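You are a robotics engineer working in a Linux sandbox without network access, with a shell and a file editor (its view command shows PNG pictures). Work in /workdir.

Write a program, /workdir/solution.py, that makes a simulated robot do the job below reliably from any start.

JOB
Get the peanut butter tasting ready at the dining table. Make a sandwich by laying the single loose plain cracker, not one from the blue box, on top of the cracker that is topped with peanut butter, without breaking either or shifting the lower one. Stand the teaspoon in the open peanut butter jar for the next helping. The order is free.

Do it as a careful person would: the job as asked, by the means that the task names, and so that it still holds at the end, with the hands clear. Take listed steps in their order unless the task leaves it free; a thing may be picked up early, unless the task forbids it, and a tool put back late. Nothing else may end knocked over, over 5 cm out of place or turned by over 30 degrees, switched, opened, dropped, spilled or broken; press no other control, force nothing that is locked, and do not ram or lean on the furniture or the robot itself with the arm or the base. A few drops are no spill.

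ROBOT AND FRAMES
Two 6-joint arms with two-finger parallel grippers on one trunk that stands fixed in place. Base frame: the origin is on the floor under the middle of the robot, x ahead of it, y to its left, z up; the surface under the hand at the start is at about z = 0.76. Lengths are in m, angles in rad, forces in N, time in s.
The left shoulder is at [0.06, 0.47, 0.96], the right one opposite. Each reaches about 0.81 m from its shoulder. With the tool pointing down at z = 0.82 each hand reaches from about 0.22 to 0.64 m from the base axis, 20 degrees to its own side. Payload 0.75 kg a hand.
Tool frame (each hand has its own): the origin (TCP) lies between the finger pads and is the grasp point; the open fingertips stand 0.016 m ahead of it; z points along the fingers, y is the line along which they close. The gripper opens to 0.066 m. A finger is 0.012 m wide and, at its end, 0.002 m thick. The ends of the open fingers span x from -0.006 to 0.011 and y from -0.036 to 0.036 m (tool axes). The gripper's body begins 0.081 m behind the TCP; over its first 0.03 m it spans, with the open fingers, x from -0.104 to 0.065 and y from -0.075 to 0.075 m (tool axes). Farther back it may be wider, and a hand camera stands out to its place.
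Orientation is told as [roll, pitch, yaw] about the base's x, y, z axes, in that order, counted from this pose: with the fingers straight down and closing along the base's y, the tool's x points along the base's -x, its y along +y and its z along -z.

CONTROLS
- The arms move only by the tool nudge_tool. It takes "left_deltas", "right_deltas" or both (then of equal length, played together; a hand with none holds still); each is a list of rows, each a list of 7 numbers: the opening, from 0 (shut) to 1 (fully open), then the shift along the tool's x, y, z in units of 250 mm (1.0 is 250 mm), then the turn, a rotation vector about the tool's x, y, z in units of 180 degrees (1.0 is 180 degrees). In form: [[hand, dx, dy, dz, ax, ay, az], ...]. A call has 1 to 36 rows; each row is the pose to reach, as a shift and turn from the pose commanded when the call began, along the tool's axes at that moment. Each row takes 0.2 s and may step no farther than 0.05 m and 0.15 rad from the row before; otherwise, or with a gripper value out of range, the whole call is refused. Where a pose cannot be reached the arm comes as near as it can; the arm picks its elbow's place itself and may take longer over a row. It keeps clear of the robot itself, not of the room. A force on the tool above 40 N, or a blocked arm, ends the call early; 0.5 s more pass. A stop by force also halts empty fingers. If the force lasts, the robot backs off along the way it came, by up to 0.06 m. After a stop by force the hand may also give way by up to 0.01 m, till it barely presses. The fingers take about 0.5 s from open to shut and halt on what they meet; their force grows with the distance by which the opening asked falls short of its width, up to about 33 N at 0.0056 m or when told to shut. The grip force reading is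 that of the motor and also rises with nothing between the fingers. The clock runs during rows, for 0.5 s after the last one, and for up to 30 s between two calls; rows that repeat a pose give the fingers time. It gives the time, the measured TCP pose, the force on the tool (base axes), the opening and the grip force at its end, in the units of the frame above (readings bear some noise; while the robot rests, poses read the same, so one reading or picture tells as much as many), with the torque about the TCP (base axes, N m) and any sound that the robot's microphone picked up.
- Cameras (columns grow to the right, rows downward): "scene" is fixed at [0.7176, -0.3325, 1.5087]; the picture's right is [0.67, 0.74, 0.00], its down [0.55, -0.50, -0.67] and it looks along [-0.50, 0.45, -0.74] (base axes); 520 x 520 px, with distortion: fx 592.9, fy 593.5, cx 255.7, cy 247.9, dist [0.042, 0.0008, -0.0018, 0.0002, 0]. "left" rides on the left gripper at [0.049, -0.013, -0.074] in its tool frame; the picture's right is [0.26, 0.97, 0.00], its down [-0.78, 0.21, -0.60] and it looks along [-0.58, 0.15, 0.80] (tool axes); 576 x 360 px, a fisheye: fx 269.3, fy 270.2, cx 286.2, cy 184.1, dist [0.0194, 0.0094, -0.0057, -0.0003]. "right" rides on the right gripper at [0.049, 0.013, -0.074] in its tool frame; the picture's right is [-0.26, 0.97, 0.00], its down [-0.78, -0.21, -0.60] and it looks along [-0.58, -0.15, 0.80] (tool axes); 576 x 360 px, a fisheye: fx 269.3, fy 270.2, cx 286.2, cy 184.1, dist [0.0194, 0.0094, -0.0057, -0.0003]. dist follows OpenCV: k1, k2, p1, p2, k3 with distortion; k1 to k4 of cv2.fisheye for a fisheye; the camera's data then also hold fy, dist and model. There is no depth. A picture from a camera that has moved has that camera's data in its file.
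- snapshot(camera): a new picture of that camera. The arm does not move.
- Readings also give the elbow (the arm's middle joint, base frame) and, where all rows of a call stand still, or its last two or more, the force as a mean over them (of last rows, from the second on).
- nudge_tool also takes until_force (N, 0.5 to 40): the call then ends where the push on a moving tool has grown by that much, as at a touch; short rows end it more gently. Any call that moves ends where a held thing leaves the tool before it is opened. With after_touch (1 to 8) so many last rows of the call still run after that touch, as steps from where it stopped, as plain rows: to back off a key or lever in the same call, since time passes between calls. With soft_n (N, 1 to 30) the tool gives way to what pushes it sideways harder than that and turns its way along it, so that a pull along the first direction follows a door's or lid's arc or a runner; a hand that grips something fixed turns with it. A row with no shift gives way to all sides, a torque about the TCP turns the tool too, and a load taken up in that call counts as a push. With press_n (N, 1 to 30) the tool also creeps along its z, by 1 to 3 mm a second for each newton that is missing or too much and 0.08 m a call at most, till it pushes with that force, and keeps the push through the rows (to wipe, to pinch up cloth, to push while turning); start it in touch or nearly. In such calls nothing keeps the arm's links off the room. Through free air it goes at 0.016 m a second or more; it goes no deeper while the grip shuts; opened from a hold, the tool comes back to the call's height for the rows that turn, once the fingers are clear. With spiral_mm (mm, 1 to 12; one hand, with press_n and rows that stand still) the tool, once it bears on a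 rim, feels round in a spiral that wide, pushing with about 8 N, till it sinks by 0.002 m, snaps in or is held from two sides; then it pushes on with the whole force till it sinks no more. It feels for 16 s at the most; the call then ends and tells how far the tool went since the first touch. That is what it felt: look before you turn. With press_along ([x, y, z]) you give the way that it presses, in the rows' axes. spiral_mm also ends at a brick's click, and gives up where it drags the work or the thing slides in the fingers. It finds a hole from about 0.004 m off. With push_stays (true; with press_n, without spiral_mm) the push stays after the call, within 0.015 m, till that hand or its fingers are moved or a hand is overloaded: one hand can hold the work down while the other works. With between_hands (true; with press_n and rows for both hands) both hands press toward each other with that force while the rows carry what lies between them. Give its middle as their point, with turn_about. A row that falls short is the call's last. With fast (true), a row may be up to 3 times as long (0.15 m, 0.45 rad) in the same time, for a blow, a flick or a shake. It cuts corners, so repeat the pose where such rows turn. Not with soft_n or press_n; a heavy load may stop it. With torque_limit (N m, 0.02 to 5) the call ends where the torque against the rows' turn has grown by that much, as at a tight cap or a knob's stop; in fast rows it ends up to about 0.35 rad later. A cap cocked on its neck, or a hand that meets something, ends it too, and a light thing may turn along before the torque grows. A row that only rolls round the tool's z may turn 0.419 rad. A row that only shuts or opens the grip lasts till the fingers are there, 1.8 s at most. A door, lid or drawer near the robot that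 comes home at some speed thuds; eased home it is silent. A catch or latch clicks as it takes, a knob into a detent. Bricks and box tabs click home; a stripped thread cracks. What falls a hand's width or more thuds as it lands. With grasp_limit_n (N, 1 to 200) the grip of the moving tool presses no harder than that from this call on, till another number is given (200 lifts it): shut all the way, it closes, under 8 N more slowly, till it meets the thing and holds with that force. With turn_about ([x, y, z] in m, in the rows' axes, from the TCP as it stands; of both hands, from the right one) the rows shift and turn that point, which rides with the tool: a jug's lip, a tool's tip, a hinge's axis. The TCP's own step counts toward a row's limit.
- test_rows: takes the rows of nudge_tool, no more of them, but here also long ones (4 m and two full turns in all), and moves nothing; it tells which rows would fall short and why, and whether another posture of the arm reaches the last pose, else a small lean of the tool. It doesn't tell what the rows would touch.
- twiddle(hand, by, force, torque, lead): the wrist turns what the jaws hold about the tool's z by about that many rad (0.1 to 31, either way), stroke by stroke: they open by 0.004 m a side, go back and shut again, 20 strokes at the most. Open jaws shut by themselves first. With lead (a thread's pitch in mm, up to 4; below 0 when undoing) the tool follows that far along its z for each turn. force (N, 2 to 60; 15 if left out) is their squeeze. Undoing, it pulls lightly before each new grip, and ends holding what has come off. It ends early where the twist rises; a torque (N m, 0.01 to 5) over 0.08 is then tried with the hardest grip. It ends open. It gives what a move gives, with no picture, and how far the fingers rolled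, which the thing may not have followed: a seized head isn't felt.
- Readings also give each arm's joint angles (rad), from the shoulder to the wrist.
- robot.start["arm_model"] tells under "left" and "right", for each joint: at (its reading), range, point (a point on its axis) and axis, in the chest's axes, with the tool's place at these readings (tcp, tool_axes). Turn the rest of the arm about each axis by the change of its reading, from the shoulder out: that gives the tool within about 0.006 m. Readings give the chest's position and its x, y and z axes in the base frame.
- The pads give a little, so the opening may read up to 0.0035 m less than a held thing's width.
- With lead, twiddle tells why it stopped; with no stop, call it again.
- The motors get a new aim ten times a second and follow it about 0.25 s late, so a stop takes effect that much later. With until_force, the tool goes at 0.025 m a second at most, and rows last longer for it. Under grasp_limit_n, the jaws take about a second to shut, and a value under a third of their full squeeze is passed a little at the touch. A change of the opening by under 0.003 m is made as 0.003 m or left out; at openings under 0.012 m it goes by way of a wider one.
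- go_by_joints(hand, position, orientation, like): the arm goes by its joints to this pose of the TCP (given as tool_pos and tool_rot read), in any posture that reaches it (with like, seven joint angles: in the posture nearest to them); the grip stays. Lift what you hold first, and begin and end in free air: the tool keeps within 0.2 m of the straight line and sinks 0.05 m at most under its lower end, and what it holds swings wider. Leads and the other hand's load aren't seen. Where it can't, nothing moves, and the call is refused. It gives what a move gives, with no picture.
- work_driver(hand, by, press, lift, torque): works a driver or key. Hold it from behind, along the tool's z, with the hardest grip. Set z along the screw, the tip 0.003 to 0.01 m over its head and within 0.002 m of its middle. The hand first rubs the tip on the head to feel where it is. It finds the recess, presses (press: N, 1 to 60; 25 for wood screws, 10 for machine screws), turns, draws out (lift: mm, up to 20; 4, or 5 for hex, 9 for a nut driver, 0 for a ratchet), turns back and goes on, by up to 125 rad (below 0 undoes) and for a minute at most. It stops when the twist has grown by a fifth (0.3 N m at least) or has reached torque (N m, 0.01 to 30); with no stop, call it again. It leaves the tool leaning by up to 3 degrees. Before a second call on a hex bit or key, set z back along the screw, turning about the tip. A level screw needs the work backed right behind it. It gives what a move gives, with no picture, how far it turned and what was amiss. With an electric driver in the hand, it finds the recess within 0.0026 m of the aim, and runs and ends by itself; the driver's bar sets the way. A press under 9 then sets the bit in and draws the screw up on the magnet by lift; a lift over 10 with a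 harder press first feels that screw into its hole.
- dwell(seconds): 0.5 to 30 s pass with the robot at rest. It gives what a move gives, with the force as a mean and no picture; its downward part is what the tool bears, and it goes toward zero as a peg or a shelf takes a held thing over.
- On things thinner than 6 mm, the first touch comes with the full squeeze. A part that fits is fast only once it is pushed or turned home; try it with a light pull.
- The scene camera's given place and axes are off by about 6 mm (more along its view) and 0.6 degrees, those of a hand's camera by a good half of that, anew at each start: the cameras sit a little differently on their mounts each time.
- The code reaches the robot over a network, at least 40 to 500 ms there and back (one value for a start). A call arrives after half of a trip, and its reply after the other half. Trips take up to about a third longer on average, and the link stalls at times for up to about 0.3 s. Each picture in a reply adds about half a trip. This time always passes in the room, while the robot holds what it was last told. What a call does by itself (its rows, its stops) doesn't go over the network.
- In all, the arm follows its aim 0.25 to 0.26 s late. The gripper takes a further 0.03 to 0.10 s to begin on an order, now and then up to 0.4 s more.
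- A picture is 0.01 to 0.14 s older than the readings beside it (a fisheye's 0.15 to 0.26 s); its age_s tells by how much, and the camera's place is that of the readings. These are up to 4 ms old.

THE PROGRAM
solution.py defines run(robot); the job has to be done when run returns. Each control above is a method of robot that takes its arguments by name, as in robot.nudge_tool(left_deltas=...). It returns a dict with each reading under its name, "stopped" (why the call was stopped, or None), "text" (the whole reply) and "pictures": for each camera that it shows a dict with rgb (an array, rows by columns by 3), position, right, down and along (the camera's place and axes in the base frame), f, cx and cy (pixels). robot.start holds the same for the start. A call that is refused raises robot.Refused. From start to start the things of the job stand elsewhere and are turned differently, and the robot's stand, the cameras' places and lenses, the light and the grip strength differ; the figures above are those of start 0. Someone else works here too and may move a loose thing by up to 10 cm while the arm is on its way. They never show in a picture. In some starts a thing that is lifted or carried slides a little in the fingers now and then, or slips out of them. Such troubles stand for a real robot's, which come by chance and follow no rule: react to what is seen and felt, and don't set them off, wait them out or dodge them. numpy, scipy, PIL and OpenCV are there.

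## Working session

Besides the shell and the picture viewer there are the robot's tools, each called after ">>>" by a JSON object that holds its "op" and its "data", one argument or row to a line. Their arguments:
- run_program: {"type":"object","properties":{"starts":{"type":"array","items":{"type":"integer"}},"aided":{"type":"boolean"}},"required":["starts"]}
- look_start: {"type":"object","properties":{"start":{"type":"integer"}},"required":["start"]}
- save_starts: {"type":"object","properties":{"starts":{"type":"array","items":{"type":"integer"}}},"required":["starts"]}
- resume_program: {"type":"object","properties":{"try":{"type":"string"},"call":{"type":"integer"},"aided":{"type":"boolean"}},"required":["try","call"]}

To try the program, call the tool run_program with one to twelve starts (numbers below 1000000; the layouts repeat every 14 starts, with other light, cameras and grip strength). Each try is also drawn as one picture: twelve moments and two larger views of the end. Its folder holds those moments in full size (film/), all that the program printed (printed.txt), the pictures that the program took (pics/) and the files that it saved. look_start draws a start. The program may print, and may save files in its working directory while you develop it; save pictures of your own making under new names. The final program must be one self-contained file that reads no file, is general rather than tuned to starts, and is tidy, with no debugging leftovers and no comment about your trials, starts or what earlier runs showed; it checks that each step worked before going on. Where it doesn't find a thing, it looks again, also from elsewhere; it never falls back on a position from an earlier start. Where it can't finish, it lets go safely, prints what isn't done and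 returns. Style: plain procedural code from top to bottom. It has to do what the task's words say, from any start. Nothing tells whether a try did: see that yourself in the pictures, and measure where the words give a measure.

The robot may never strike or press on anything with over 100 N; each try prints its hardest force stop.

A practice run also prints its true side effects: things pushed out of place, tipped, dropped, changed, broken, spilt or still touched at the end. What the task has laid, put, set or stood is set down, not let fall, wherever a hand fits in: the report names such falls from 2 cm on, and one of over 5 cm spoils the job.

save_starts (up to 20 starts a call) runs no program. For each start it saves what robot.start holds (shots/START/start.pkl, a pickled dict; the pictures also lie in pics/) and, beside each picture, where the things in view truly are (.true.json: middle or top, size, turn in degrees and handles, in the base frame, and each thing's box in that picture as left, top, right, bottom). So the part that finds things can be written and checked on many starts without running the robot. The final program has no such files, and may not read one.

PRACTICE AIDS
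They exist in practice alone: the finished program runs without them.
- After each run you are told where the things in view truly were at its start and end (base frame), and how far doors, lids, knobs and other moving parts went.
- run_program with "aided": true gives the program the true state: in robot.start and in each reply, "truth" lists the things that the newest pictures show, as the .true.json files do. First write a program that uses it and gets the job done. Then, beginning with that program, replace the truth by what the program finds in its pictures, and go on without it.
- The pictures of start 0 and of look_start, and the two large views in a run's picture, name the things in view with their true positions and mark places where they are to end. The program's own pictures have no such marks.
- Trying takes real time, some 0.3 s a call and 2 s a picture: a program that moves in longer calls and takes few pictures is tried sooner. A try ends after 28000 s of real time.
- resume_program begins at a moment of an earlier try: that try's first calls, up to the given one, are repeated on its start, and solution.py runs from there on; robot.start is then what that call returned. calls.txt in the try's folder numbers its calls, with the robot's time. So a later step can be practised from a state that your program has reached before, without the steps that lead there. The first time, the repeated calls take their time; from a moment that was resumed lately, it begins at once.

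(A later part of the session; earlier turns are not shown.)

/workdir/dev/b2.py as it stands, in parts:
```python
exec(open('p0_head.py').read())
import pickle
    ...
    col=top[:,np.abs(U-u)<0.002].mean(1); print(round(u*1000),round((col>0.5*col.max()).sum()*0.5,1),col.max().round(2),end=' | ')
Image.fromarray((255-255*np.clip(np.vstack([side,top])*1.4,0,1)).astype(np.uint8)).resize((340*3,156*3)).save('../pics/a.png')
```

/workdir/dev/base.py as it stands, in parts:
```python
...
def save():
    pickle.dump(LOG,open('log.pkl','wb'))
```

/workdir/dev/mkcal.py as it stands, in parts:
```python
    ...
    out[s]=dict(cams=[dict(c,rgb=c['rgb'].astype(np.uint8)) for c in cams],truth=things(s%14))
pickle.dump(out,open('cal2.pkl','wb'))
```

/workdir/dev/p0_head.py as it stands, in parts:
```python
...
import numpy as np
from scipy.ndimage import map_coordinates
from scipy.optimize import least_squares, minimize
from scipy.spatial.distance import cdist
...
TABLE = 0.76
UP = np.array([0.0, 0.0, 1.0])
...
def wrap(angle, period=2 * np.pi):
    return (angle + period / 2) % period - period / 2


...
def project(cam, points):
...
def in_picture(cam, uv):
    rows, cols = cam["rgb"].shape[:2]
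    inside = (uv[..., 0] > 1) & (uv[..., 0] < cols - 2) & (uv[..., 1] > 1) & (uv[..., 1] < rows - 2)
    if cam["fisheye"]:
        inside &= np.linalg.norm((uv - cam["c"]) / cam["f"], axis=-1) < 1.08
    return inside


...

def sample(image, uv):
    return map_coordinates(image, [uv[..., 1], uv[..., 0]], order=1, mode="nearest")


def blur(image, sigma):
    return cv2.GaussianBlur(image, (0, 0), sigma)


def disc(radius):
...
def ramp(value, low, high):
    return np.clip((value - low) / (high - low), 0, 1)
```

View /workdir/pics/a.png

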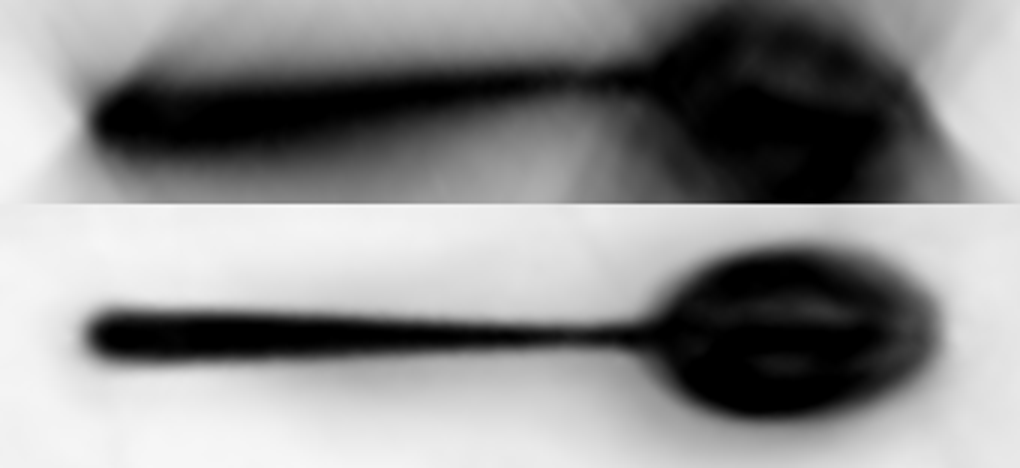

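```bash
cd /workdir/dev; cat > b3.py <<'EOF'
exec(open('p0_head.py').read())
import pickle
from PIL import Image
C=pickle.load(open('cal2.pkl','rb')); tiles=[]
for s,k in [(s,0) for s in (0,3,5,8,11,20,23,31,37,44,52,58)]+[(s,1) for s in (0,3,5,8,11,20)]+[(s,2) for s in (4,5,6,7,9,25)]:
    c=C[s]['cams'][k]; t=C[s]['truth']['jar']; m=project(c,[t[0],t[1],0.808]); h=52 if k==0 else 56; z=240/(2*h)
    M=np.array([[z,0,120-z*m[0]],[0,z,120-z*m[1]]]); im=cv2.warpAffine(c['rgb'],M,(240,240),flags=cv2.INTER_CUBIC)
    a=np.linspace(0,2*np.pi,24)
    for r,zz,col in ((0.036,0.0,(255,0,0)),(0.034,0.075,(0,255,0)),(0.033,0.096,(0,0,255))):
        for u in project(c,np.c_[t[0]+r*np.cos(a),t[1]+r*np.sin(a),0*a+TABLE+zz]): cv2.circle(im,tuple(int(round(v)) for v in M@[*u,1]),1,col,-1)
    cv2.putText(im,f'{s} {k}',(2,12),0,0.45,(255,0,0)); tiles.append(im)
Image.fromarray(np.vstack([np.hstack(tiles[i:i+6]) for i in range(0,24,6)])).save('../pics/a.png')
EOF
python3 b3.py
```

```text
(no output)
```

View /workdir/pics/a.png

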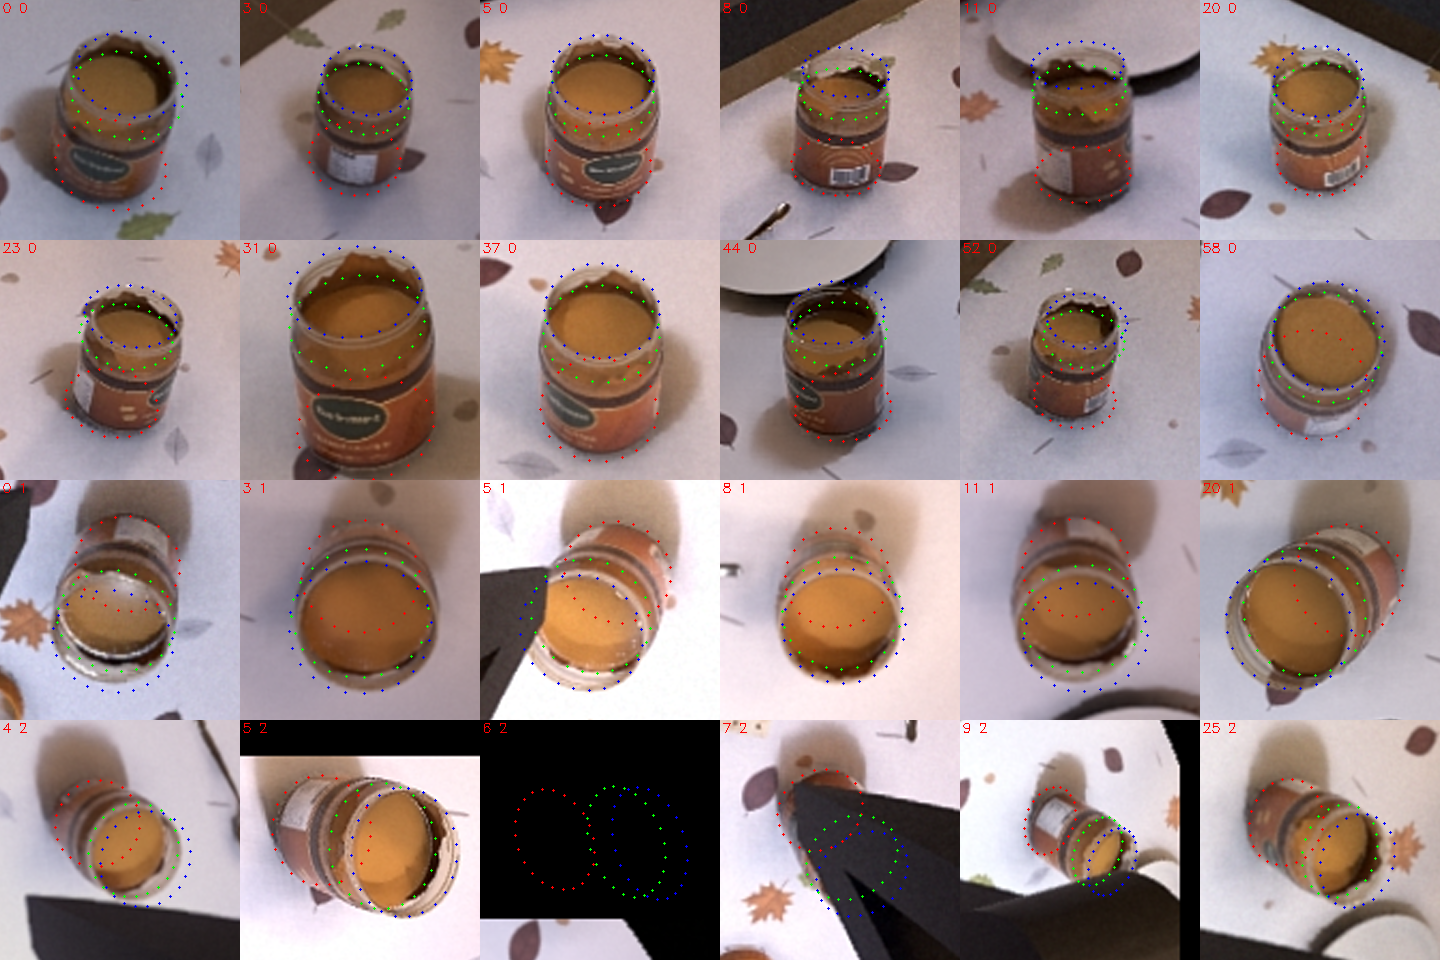

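```bash
cd /workdir/dev; python3 - <<'EOF'
s=open('p0_head.py').read()
a=s.index("def sample("); b=s.index("def blur(")
s=s[:a]+'''def sample(image, uv):
    flat = uv.reshape(-1, uv.shape[-2], 2).astype(np.float32)
    parts = [cv2.remap(image, flat[i:i + 30000], None, cv2.INTER_LINEAR, borderMode=cv2.BORDER_REPLICATE)
             for i in range(0, len(flat), 30000)]
    return np.concatenate(parts).reshape(uv.shape[:-1] + image.shape[2:])


'''+s[b:]
s=s.replace("from scipy.ndimage import map_coordinates\n","")
open('p0_head.py','w').write(s)
EOF
cat > p4_find.py <<'EOF'
# ---------------------------------------------------------------- finding things in pictures
# A pose is x, y and yaw. A likeness rates many poses at once, from 0 to 1, by probing the picture
# at points on the thing and just beside it.

AREA = (0.16, 0.68, -0.48, 0.36)         # the part of the table within the arms' reach
HOLES = 0.0088 * np.array([(i, j) for i in range(-2, 3) for j in range(-2, 3) if (i + j) % 2 == 0])


def probe(cam, image, poses, u, v, height):
    """The image at points given in each pose's own axes, and whether the picture shows them."""
    x, y, yaw = poses[:, :3].T[..., None].astype(np.float32)
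    u, v, height = (np.asarray(a, np.float32) for a in (u, v, height))
    points = np.broadcast_arrays(x + u * np.cos(yaw) - v * np.sin(yaw), y + u * np.sin(yaw) + v * np.cos(yaw), TABLE + height)
    uv = project(cam, np.stack(points, -1))
    return sample(image, uv), in_picture(cam, uv)


def all_parts(parts, unseen):
    """Geometric mean over the parts, each a pair of values and of where these are seen."""
    means = [np.where(seen, values, unseen).mean(1) for values, seen in parts]
    return np.prod(np.clip(means, 0.01, 1), axis=0) ** (1 / len(parts))


def spoon_height(u):
    return np.interp(u, (-0.07, 0.005, 0.025, 0.07), (0.002, 0.012, 0.011, 0.008))


def handle_contrast(cam, poses, u):
    """How much darker the handle is than the cloth on both of its sides."""
    half = np.interp(u, (-0.05, 0.005), (0.004, 0.002))
    v = np.concatenate([-half / 2, half / 2, -half - 0.003, half + 0.003])
    grey, seen = probe(cam, cam["grey"], poses, np.tile(u, 4), v, np.tile(spoon_height(u), 4))
    a, b, left, right = np.split(grey, 4, axis=1)
    return np.tanh(1.6 * (np.minimum(left, right) - (a + b) / 2)), seen[:, :len(u)]


def spoon_likeness(cam, poses, unseen=0.1):
    turn = np.radians([35, 60, 85, 110, 135, -35, -60, -85, -110, -135, 0, 12, -12])
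    edges = []
    for grow in (-0.003, 0.003):
        u = np.r_[0.046 + (0.024 + grow) * np.cos(turn), -SPOON_HALF - 1.3 * grow]
        edges.append(probe(cam, cam["grey"], poses, u, np.r_[(0.0145 + grow) * np.sin(turn), 0], spoon_height(u)))
    rim, seen = np.tanh(1.6 * (edges[1][0] - edges[0][0])), edges[1][1]
    parts = [(rim[:, k], seen[:, k]) for k in (slice(0, 5), slice(5, 10), slice(10, 14), slice(13, 14))]
    parts[3] = (0.25 + 0.75 * parts[3][0], parts[3][1])
    parts += [handle_contrast(cam, poses, np.arange(4) * 0.007 + u) for u in (-0.063, -0.035, -0.007)]
    return all_parts(parts, unseen)


def spoon_seeds(cam, places):
    """Poses whose handle lies along a dark line through one of the places."""
    turn = np.arange(8) * np.pi / 4
    grey, seen = probe(cam, cam["grey"], places, np.r_[0, 0.008 * np.cos(turn)], np.r_[0, 0.008 * np.sin(turn)], 0.006)
    places = places[seen[:, 0] & (np.minimum(grey[:, 1:5], grey[:, 5:]).max(1) - grey[:, 0] > 0.2)]
    poses = (places[:, None] + np.outer(np.radians(np.arange(0, 360, 6)), UP)).reshape(-1, 3)
    poses[:, :2] += 0.035 * np.c_[np.cos(poses[:, 2]), np.sin(poses[:, 2])]
    if len(poses) > 4000:
        poses = poses[np.argsort(-handle_contrast(cam, poses, np.array([-0.058, -0.046, -0.022, -0.01]))[0].mean(1))[:4000]]
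    return poses


def jar_likeness(cam, poses, unseen=0.1):
    to_camera = cam["p"][:2] - poses[:, :2]
    poses = np.c_[poses[:, :2], np.arctan2(to_camera[:, 1], to_camera[:, 0])]
    side = np.arccos(np.minimum(JAR_RADIUS / np.linalg.norm(to_camera, axis=1, keepdims=True), 1))
    spread, levels = np.linspace(-0.8, 0.8, 6), np.linspace(0.008, 0.07, 6)

    def ring(image, turn, radius, height):
        return probe(cam, image, poses, radius * np.cos(turn), radius * np.sin(turn), height)

    def edge(turn, inner, outer):
        outside, seen = ring(cam["blue"], turn, *outer)
        return np.tanh(1.8 * (outside - ring(cam["blue"], turn, *inner)[0])), seen

    parts = [edge(s * side + 0 * levels, (0.032, levels), (0.039, levels)) for s in (-1, 1)]
    parts.append(edge(np.pi + (np.pi - side) * spread, (0.026, 0.074), (0.036, 0.092)))
    foot, seen = edge(side * spread, (0.034, 0.005), (0.038, 0.0))
    parts.append((0.25 + 0.75 * foot, seen))
    warm, seen = ring(cam["warm"], np.arange(9) * 2.4, 0.008 * np.sqrt(np.arange(9)), 0.073)
    parts += [(ramp(warm, 0.3, 0.65), seen)] * 2
    warm, seen = ring(cam["warm"], side * np.tile(spread[::2] + 0.15, 2), 0.034, np.repeat([0.015, 0.04], 3))
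    return all_parts(parts + [(ramp(warm, 0.0, 0.3), seen)], unseen)


def table_places(near, reach, step):
    x0, x1, y0, y1 = AREA if near is None else (near[0] - reach, near[0] + reach, near[1] - reach, near[1] + reach)
    return np.stack(np.meshgrid(np.arange(x0, x1, step), np.arange(y0, y1, step), [0.0]), -1).reshape(-1, 3)


def climb(likeness, poses, step):
    """The best pose near the best of these, found in ever finer steps, and its likeness."""
    moves = np.array(list(np.ndindex(3, 3, 3))) - 1.0
    for scale, keep in ((1, 60), (1, 30), (0.5, 10), (0.25, 3), (0.12, 1)):
        poses = poses[np.argsort(-likeness(poses))[:keep]]
        poses = np.unique((poses[:, None] + scale * np.array(step) * moves).reshape(-1, 3).round(6), axis=0)
    scores = likeness(poses)
    return poses[np.argmax(scores)], scores.max()


def with_colours(cam):
    """The picture with its brightness, its blue and its warmth against the cloth, all as logarithms."""
    logs = np.log(blur(cam["rgb"], 0.6) + 8)
    view, seen = probe(cam, logs, table_places(None, 0, 0.01), [0], [0], 0)
    view = view[seen] if seen.any() else view[:, 0]
    cloth = np.median(view[view[:, 2] >= np.percentile(view[:, 2], 70)], axis=0)
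    red, green, blue = np.moveaxis(logs - cloth, 2, 0)
    return dict(cam, grey=np.maximum(red, green), blue=blue.copy(), warm=np.minimum(red - blue, 2.5 * (green - blue)))


def together(likeness, cams):
    """A likeness over several pictures: the best of them, raised by what the others add."""
    return lambda poses: np.sum([likeness(cam, poses) ** 4 for cam in cams], axis=0) ** 0.25


def find_spoon(cams, near=None, reach=0.0):
    seeds = np.concatenate([spoon_seeds(cam, table_places(near, reach, 0.003)) for cam in cams] + [np.zeros((1, 3))])
    return climb(together(spoon_likeness, cams), seeds, (0.002, 0.002, 0.04))


def find_jar(cams, near=None, reach=0.0):
    return climb(together(jar_likeness, cams), table_places(near, reach, 0.005), (0.002, 0.002, 0))


EOF
cat > b4.py <<'EOF'
for f in ('p0_head','p3_plan','p4_find'): exec(open(f+'.py').read())
import pickle,sys,time
np.set_printoptions(precision=1,suppress=True,linewidth=200)
C=pickle.load(open('cal2.pkl','rb')); name=sys.argv[1]; f=globals()['find_'+name]; T=0; rows=[]
for s,d in C.items():
    cams=[with_colours(dict(c,rgb=c['rgb'].astype(np.float32))) for c in d['cams']]; t=d['truth'][name]; row=[]
    for cs in ([cams[0]],[cams[1]],[cams[2]],cams):
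        t0=time.time(); p,sc=f(cs); T+=time.time()-t0
        row.append((sc,np.linalg.norm(p[:2]-t[:2])*1000,abs(np.degrees(wrap(p[2]-t[2],np.pi/2 if name in('plain','topped') else 2*np.pi)))*(name!='jar')))
    rows.append(row)
rows=np.array(rows); ok=(rows[...,1]<12)&(rows[...,2]<12)
for k,n in enumerate(('scene','left','right','all')):
    g=rows[ok[:,k],k]; print(n,ok[:,k].sum(),'good score pct',np.percentile(g[:,0],[0,5,25,50,90])*100,'err',np.percentile(g[:,1],[50,90,100]),np.percentile(g[:,2],[50,90,100]))
    print('   bad',[(int(s),round(rows[s,k,0],2).item(),int(rows[s,k,1]),int(rows[s,k,2])) for s in sorted(np.nonzero(~ok[:,k])[0],key=lambda s:-rows[s,k,0])[:8]])
print('time',T/240)
EOF
python3 b4.py spoon & python3 b4.py jar > /tmp/jar.txt; wait; cat /tmp/jar.txt
```

```text
scene 57 good score pct [37.5 53.3 72.2 80.9 91.5] err [3.5 7.1 8.9] [0.7 1.6 2.1]
   bad [(28, 0.66, 703, 28), (32, 0.62, 128, 135), (55, 0.53, 16, 0)]
left 47 good score pct [27.7 36.5 54.3 70.6 85.7] err [3.5 7.8 9.9] [0.6 1.3 2.9]
   bad [(54, 0.34, 5, 168), (40, 0.3, 2, 169), (59, 0.3, 263, 120), (13, 0.3, 426, 16), (55, 0.29, 372, 17), (12, 0.29, 388, 125), (35, 0.27, 323, 47), (26, 0.27, 366, 135)]
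right 35 good score pct [32.9 34.9 51.5 61.2 76.3] err [ 4.   8.3 10.4] [0.7 1.8 3.4]
   bad [(28, 0.49, 673, 14), (33, 0.35, 353, 152), (2, 0.34, 603, 144), (49, 0.34, 578, 12), (45, 0.34, 6, 170), (31, 0.33, 7, 169), (24, 0.33, 293, 74), (56, 0.32, 657, 131)]
all 58 good score pct [ 39.2  66.1  80.   90.6 101.2] err [3.1 6.9 9.5] [0.4 1.3 2. ]
   bad [(55, 0.53, 16, 0), (28, 0.49, 674, 14)]
time 0.18682146767775218
scene 43 good score pct [65.9 67.7 74.5 80.4 88.3] err [ 4.5  8.9 11.8] [0. 0. 0.]
   bad [(58, 0.82, 14, 0), (19, 0.8, 17, 0), (47, 0.78, 19, 0), (27, 0.78, 18, 0), (15, 0.78, 14, 0), (46, 0.77, 19, 0), (4, 0.76, 28, 0), (12, 0.76, 20, 0)]
left 37 good score pct [57.7 62.2 70.4 73.5 82.8] err [ 5.5  8.4 11.8] [0. 0. 0.]
   bad [(26, 0.91, 12, 0), (13, 0.9, 13, 0), (36, 0.86, 17, 0), (59, 0.84, 18, 0), (3, 0.83, 13, 0), (20, 0.83, 18, 0), (48, 0.81, 17, 0), (8, 0.8, 17, 0)]
right 27 good score pct [40.1 51.5 71.  76.8 86.7] err [3.8 7.5 9.3] [0. 0. 0.]
   bad [(31, 0.8, 597, 0), (19, 0.75, 19, 0), (5, 0.75, 21, 0), (54, 0.71, 19, 0), (47, 0.7, 19, 0), (23, 0.65, 598, 0), (35, 0.58, 317, 0), (57, 0.55, 228, 0)]
all 56 good score pct [ 73.7  81.9  88.   91.6 106.7] err [ 4.8  8.1 11.6] [0. 0. 0.]
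   bad [(13, 0.91, 12, 0), (42, 0.77, 13, 0), (56, 0.76, 12, 0), (7, 0.71, 13, 0)]
time 0.1488169511159261
```

```bash
cd /workdir/dev && ls -la && cat p0_head.py p1_map.py
```

```text
total 241356
drwxr-xr-x 2 agent agent      4096 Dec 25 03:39 .
drwxr-xr-x 7 agent agent      4096 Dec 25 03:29 ..
-rw-r--r-- 1 agent agent       678 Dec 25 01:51 a1.py
-rw-r--r-- 1 agent agent       638 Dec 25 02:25 a10.py
-rw-r--r-- 1 agent agent       436 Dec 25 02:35 a11.py
-rw-r--r-- 1 agent agent       736 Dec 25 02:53 a12.py
-rw-r--r-- 1 agent agent      1482 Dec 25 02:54 a13.py
-rw-r--r-- 1 agent agent      1105 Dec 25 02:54 a14.py
-rw-r--r-- 1 agent agent       891 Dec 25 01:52 a2.py
-rw-r--r-- 1 agent agent       833 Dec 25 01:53 a3.py
-rw-r--r-- 1 agent agent      3131 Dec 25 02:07 a4.py
-rw-r--r-- 1 agent agent       796 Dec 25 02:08 a5.py
-rw-r--r-- 1 agent agent       493 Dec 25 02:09 a6.py
-rw-r--r-- 1 agent agent      2196 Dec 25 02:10 a7.py
-rw-r--r-- 1 agent agent      1235 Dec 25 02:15 a8.py
-rw-r--r-- 1 agent agent       812 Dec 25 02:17 a9.py
-rw-r--r-- 1 agent agent      1065 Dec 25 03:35 b1.py
-rw-r--r-- 1 agent agent      2100 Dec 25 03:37 b2.py
-rw-r--r-- 1 agent agent       914 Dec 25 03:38 b3.py
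-rw-r--r-- 1 agent agent      1139 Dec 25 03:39 b4.py
-rw-r--r-- 1 agent agent      1923 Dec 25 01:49 base.py
-rw-r--r-- 1 agent agent 123534166 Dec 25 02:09 cal.pkl
-rw-r--r-- 1 agent agent 123407967 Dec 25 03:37 cal2.pkl
-rw-r--r-- 1 agent agent      5099 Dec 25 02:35 det.py
-rw-r--r-- 1 agent agent      4961 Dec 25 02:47 det2.py
-rw-r--r-- 1 agent agent      1382 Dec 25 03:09 devwrap.py
-rw-r--r-- 1 agent agent       809 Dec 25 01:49 e1.py
-rw-r--r-- 1 agent agent      2245 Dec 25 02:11 e2.py
-rw-r--r-- 1 agent agent      1744 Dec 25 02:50 e3.py
-rw-r--r-- 1 agent agent       623 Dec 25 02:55 e4.py
-rw-r--r-- 1 agent agent      2567 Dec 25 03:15 e5.py
-rw-r--r-- 1 agent agent      1964 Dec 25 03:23 e6.py
-rw-r--r-- 1 agent agent      2641 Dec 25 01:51 geo.py
-rw-r--r-- 1 agent agent      4701 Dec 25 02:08 loc.py
-rw-r--r-- 1 agent agent       762 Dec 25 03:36 mkcal.py
-rw-r--r-- 1 agent agent       692 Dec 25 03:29 mont.py
-rw-r--r-- 1 agent agent      4387 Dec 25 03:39 p0_head.py
-rw-r--r-- 1 agent agent      6974 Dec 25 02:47 p1_map.py
-rw-r--r-- 1 agent agent      8672 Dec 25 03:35 p2_arm.py
-rw-r--r-- 1 agent agent      9717 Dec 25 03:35 p3_plan.py
-rw-r--r-- 1 agent agent      6435 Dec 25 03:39 p4_find.py
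import cv2
import numpy as np
from scipy.optimize import least_squares, minimize
from scipy.spatial.distance import cdist
from scipy.spatial.transform import Rotation

TABLE = 0.76
UP = np.array([0.0, 0.0, 1.0])
HANDS = ("left", "right")
JOINTS = [0, 1, 3, 4, 5, 6]              # the six moving joints among the seven readings
FULL_OPEN = 0.066
TIP = np.array([0.0037, 0.0, 0.016])     # middle of the fingertips in the tool frame
WRIST = np.array([0.0, 0.0, -0.2])       # where the three wrist axes meet, in the tool frame

S = {}                                   # the robot, its last reply, the map, the arms, the things


# ---------------------------------------------------------------- geometry

def rotv(w):
    return cv2.Rodrigues(np.asarray(w, float))[0]


def vrot(R):
    v = np.array([R[2, 1] - R[1, 2], R[0, 2] - R[2, 0], R[1, 0] - R[0, 1]]) / 2
    sine, cosine = np.linalg.norm(v), (np.trace(R) - 1) / 2
    if cosine < -0.9:
        return Rotation.from_matrix(R).as_rotvec()
    return v * np.arctan2(sine, cosine) / max(sine, 1e-12)


def cross(a, b):
    return a[..., [1, 2, 0]] * b[..., [2, 0, 1]] - a[..., [2, 0, 1]] * b[..., [1, 2, 0]]


def wrap(angle, period=2 * np.pi):
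    return (angle + period / 2) % period - period / 2


def tidy_rotation(M):
    return Rotation.from_matrix(M).as_matrix()


def heading(yaw):
    return np.array([np.cos(yaw), np.sin(yaw), 0.0])


def tool_axes(yaw, lean=0.0):
    """Fingers down with the camera looking toward yaw; lean swings the fingers that way."""
    return rotv(yaw * UP) @ rotv([0, -lean, 0]) @ np.diag([-1.0, 1.0, -1.0])


def camera_of(picture):
    axes = np.array([picture["right"], picture["down"], picture["along"]]).T
    return dict(p=np.array(picture["position"], float), R=tidy_rotation(axes),
                f=np.array([picture["f"], picture["fy"]]), c=np.array([picture["cx"], picture["cy"]]),
                dist=np.array(picture["dist"]), fisheye=picture["model"] == "fisheye",
                rgb=picture["rgb"].astype(np.float32))


def shifted(cam, x):
    return dict(cam, p=cam["p"] + x[:3], R=rotv(x[3:]) @ cam["R"])


def project(cam, points):
    X = (np.asarray(points, float) - cam["p"]) @ cam["R"]
    k = cam["dist"]
    if cam["fisheye"]:
        r = np.hypot(X[..., 0], X[..., 1]) + 1e-12
        t = np.arctan2(r, X[..., 2])
        t2 = np.minimum(t, 1.4) ** 2
        xy = X[..., :2] * (t * (1 + t2 * (k[0] + t2 * (k[1] + t2 * (k[2] + t2 * k[3])))) / r)[..., None]
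    else:
        z = np.maximum(X[..., 2], 1e-3)
        x, y = X[..., 0] / z, X[..., 1] / z
        r2 = np.minimum(x * x + y * y, 2.0)
        g = 1 + r2 * (k[0] + r2 * (k[1] + r2 * k[4]))
        xy = np.stack([x * g + 2 * k[2] * x * y + k[3] * (r2 + 2 * x * x),
                       y * g + 2 * k[3] * x * y + k[2] * (r2 + 2 * y * y)], -1)
    return xy * cam["f"] + cam["c"]


def in_picture(cam, uv):
    rows, cols = cam["rgb"].shape[:2]
    inside = (uv[..., 0] > 1) & (uv[..., 0] < cols - 2) & (uv[..., 1] > 1) & (uv[..., 1] < rows - 2)
    if cam["fisheye"]:
        inside &= np.linalg.norm((uv - cam["c"]) / cam["f"], axis=-1) < 1.08
    return inside


def rays_to(cam, points):
    d = points - cam["p"]
    return d / np.linalg.norm(d, axis=1, keepdims=True) @ cam["R"]


def top_view(cam, win, z, image=None):
    """The picture as seen from straight above on the level z: rows along x, columns along y."""
    x0, y0, nx, ny, res = win
    X, Y = np.meshgrid(x0 + res * np.arange(nx), y0 + res * np.arange(ny), indexing="ij")
    uv = project(cam, np.stack([X, Y, np.full_like(X, z)], -1)).astype(np.float32)
    image = cam["rgb"] if image is None else image
    view = cv2.remap(image, uv[..., 0], uv[..., 1], cv2.INTER_LINEAR, borderMode=cv2.BORDER_REPLICATE)
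    return view, in_picture(cam, uv)


def sample(image, uv):
    flat = uv.reshape(-1, uv.shape[-2], 2).astype(np.float32)
    parts = [cv2.remap(image, flat[i:i + 30000], None, cv2.INTER_LINEAR, borderMode=cv2.BORDER_REPLICATE)
             for i in range(0, len(flat), 30000)]
    return np.concatenate(parts).reshape(uv.shape[:-1] + image.shape[2:])


def blur(image, sigma):
    return cv2.GaussianBlur(image, (0, 0), sigma)


def disc(radius):
    return cv2.getStructuringElement(cv2.MORPH_ELLIPSE, (2 * radius + 1, 2 * radius + 1))


def ramp(value, low, high):
    return np.clip((value - low) / (high - low), 0, 1)


# ---------------------------------------------------------------- where a camera truly is
# The joint readings are some degrees off, so every hand picture is matched with a map of the
# print on the table, which is made from the first pictures.

MAP = (0.05, -0.75, 640, 1000, 0.0015)
PATCH = 14


def print_view(cam):
    view, seen = top_view(cam, MAP, TABLE)
    grey = np.log(0.6 * view[..., 2] + 0.4 * view[..., 1] + 25)
    return (blur(grey, 0.8) - blur(grey, 3.5)) * seen, seen, view


def map_points(cells):
    return np.c_[MAP[0] + MAP[4] * cells[:, 0], MAP[1] + MAP[4] * cells[:, 1], np.full(len(cells), TABLE)]


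def add_marks(marks, cam):
    """The marks, and with them the spots on the cloth that this picture shows beyond them."""
    detail, seen, view = print_view(cam)
    light = view.mean(2)
    cloth = ((light > 0.45 * np.percentile(light[seen], 85)) & seen).astype(np.uint8)
    cloth = cv2.erode(cv2.morphologyEx(cloth, cv2.MORPH_CLOSE, disc(11)) * seen, disc(15))
    corner = blur(cv2.cornerMinEigenVal(detail, 9), 3) * cloth
    peaks = np.argwhere((corner == cv2.dilate(corner, disc(10))) & (corner > 0.01 * corner.max()))
    marks = list(marks)
    for (i, j), point in zip(peaks, map_points(peaks)):
        steep = cam["p"][2] - TABLE > 0.45 * np.linalg.norm(point - cam["p"])
        inside = min(i, j, MAP[2] - i, MAP[3] - j) > 60
        if steep and inside and all(np.hypot(i - a, j - b) > 11 for a, b, _ in marks):
            marks.append((i, j, detail[i - PATCH:i + PATCH + 1, j - PATCH:j + PATCH + 1].copy()))
    return marks


def match_marks(marks, cam, reach, least):
    """Table points of the marks that are found, the camera's rays to them, and their likeness."""
    detail, seen, _ = print_view(cam)
    found, span = [], PATCH + reach
    for i, j, patch in marks:
        if not seen[i, j]:
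            continue
        s = cv2.matchTemplate(detail[i - span:i + span + 1, j - span:j + span + 1], patch, cv2.TM_CCOEFF_NORMED)
        a, b = np.array(np.unravel_index(np.argmax(s[1:-1, 1:-1]), (2 * reach - 1,) * 2)) + 1
        if s[a, b] > least:
            fine = [np.clip((hi - lo) / (4 * s[a, b] - 2 * hi - 2 * lo + 1e-9), -1, 1)
                    for lo, hi in ((s[a - 1, b], s[a + 1, b]), (s[a, b - 1], s[a, b + 1]))]
            found.append([i, j, i + a + fine[0] - reach, j + b + fine[1] - reach, s[a, b]])
    found = np.array(found).reshape(-1, 5)
    return map_points(found[:, :2]), rays_to(cam, map_points(found[:, 2:4])), found[:, 4]


def mark_errors(cam, points, rays):
    """How far the rays land from their marks, in units of what is to be expected."""
    d = rays @ cam["R"].T
    height = cam["p"][2] - TABLE
    length = height / np.maximum(-d[:, 2:], 0.05)
    return (cam["p"] + d * length - points)[:, :2] / (0.0004 + 0.0012 * length ** 2 / height)


def locate(marks, cam, doubt):
    """The shift and turn, with the covariance doubt beforehand, that fit a picture to the map."""
    weight = np.linalg.inv(np.linalg.cholesky(doubt))
    rng = np.random.default_rng(0)
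    x = np.zeros(6)

    def fit(use, start):
        return least_squares(lambda v: np.r_[mark_errors(shifted(cam, v), points[use], rays[use]).ravel(), weight @ v],
                             start, method="lm", x_scale=np.sqrt(np.diag(doubt)))

    def misses(v):
        return np.linalg.norm(mark_errors(shifted(cam, v), points, rays), axis=1)

    first = 36 if np.trace(doubt[3:, 3:]) > 0.002 else 14
    for reach, least, limit, draws in ((first, 0.5, 5.0, 40), (7, 0.6, 3.0, 12), (4, 0.65, 2.5, 8)):
        points, rays, like = match_marks(marks, shifted(cam, x), reach, least)
        if len(points) < 4:
            return None
        odds = like ** 6 / np.sum(like ** 6)
        trials = [fit(rng.choice(len(points), 3, False, odds), x).x for _ in range(draws)]
        x = min(trials, key=lambda v: np.sum(np.minimum(misses(v) / limit, 1) ** 2) + 0.1 * np.sum((weight @ v) ** 2))
        for _ in range(2):
            good = misses(x) < limit
            if good.sum() < 4:
                return None
            result = fit(good, x)
            x = result.x
    return dict(x=x, doubt=np.linalg.inv(result.jac.T @ result.jac), points=points[good], rays=rays[good])


def true_scene_camera(scene, hand_cams):
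    """The scene camera, its tilt corrected by what the hand cameras see of the same table."""
    marks = add_marks([], scene)
    spread = np.array([0.007] * 3 + [0.045] * 3)
    fits = [(cam, locate(marks, cam, np.diag(2 * spread ** 2))) for cam in hand_cams]
    fits = [(cam, fit, rays_to(scene, fit["points"])) for cam, fit in fits if fit]
    spreads = np.r_[[0.007] * 6, np.tile(spread, len(fits))]

    def residuals(x):
        moved, parts = shifted(scene, x[:6]), [x / spreads]
        for k, (cam, fit, rays) in enumerate(fits, 1):
            d = rays @ moved["R"].T
            points = moved["p"] + d * (TABLE - moved["p"][2]) / d[:, 2:]
            e = mark_errors(shifted(cam, x[6 * k:6 * k + 6]), points, fit["rays"])
            parts.append((2 * e / (1 + np.sum(e * e, 1, keepdims=True) / 0.36) ** 0.35).ravel())
        return np.concatenate(parts)

    start = np.concatenate([np.zeros(6)] + [fit["x"] for _, fit, _ in fits])
    return shifted(scene, least_squares(residuals, start, x_scale=spreads, method="lm").x[:6])


def mount_of(hand, picture):
    """The hand camera's pose in the tool frame, fitted to the outlines of the open fingertips."""
    side = 1 if hand == "right" else -1
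    axes = [[-0.2562 * side, 0.9666, 0], [-0.7755, -0.2055 * side, -0.5969], [-0.577, -0.153 * side, 0.8023]]
    cam = dict(camera_of(picture), p=np.array([0.0486, 0.0129 * side, -0.0738]), R=tidy_rotation(np.array(axes).T))
    points, along = [], []
    for s in (-1, 1):
        corners = np.array([[0.0123, s * 0.0438, -0.004], [0.0089, s * 0.033, 0.016],
                            [-0.0015, s * 0.033, 0.016], [-0.0051, s * 0.033, -0.004]])
        for a, b in zip(corners, corners[1:]):
            points += [a + t * (b - a) for t in np.linspace(0.15, 0.85, 8)]
            along += [0.01 * s * (b - a)] * 8
    points, along = np.array(points), np.array(along)

    def contrast(offsets, grey, gap):
        uv = project(cam, points - offsets)
        t = project(cam, points + along - offsets) - uv
        out = gap * t[..., ::-1] * [-1, 1] / np.linalg.norm(t, axis=-1, keepdims=True)
        return (sample(grey, uv + out) - sample(grey, uv - out)).mean(-1)

    grey = cam["rgb"].mean(2)
    steps = np.arange(-12, 13) * 0.001
    grid = np.stack(np.meshgrid(steps, steps, steps[::2]), -1).reshape(-1, 1, 3)
    offset = grid[np.argmax(contrast(grid, blur(np.sqrt(grey), 1.5), 3.0)), 0]
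    sharp = blur(grey, 0.8)
    offset = minimize(lambda o: -contrast(o, sharp, 1.2), offset, method="Nelder-Mead",
                      options=dict(initial_simplex=offset + 0.0007 * np.r_[np.zeros((1, 3)), np.eye(3)], xatol=2e-5)).x
    return cam["p"] + offset, cam["R"]
```

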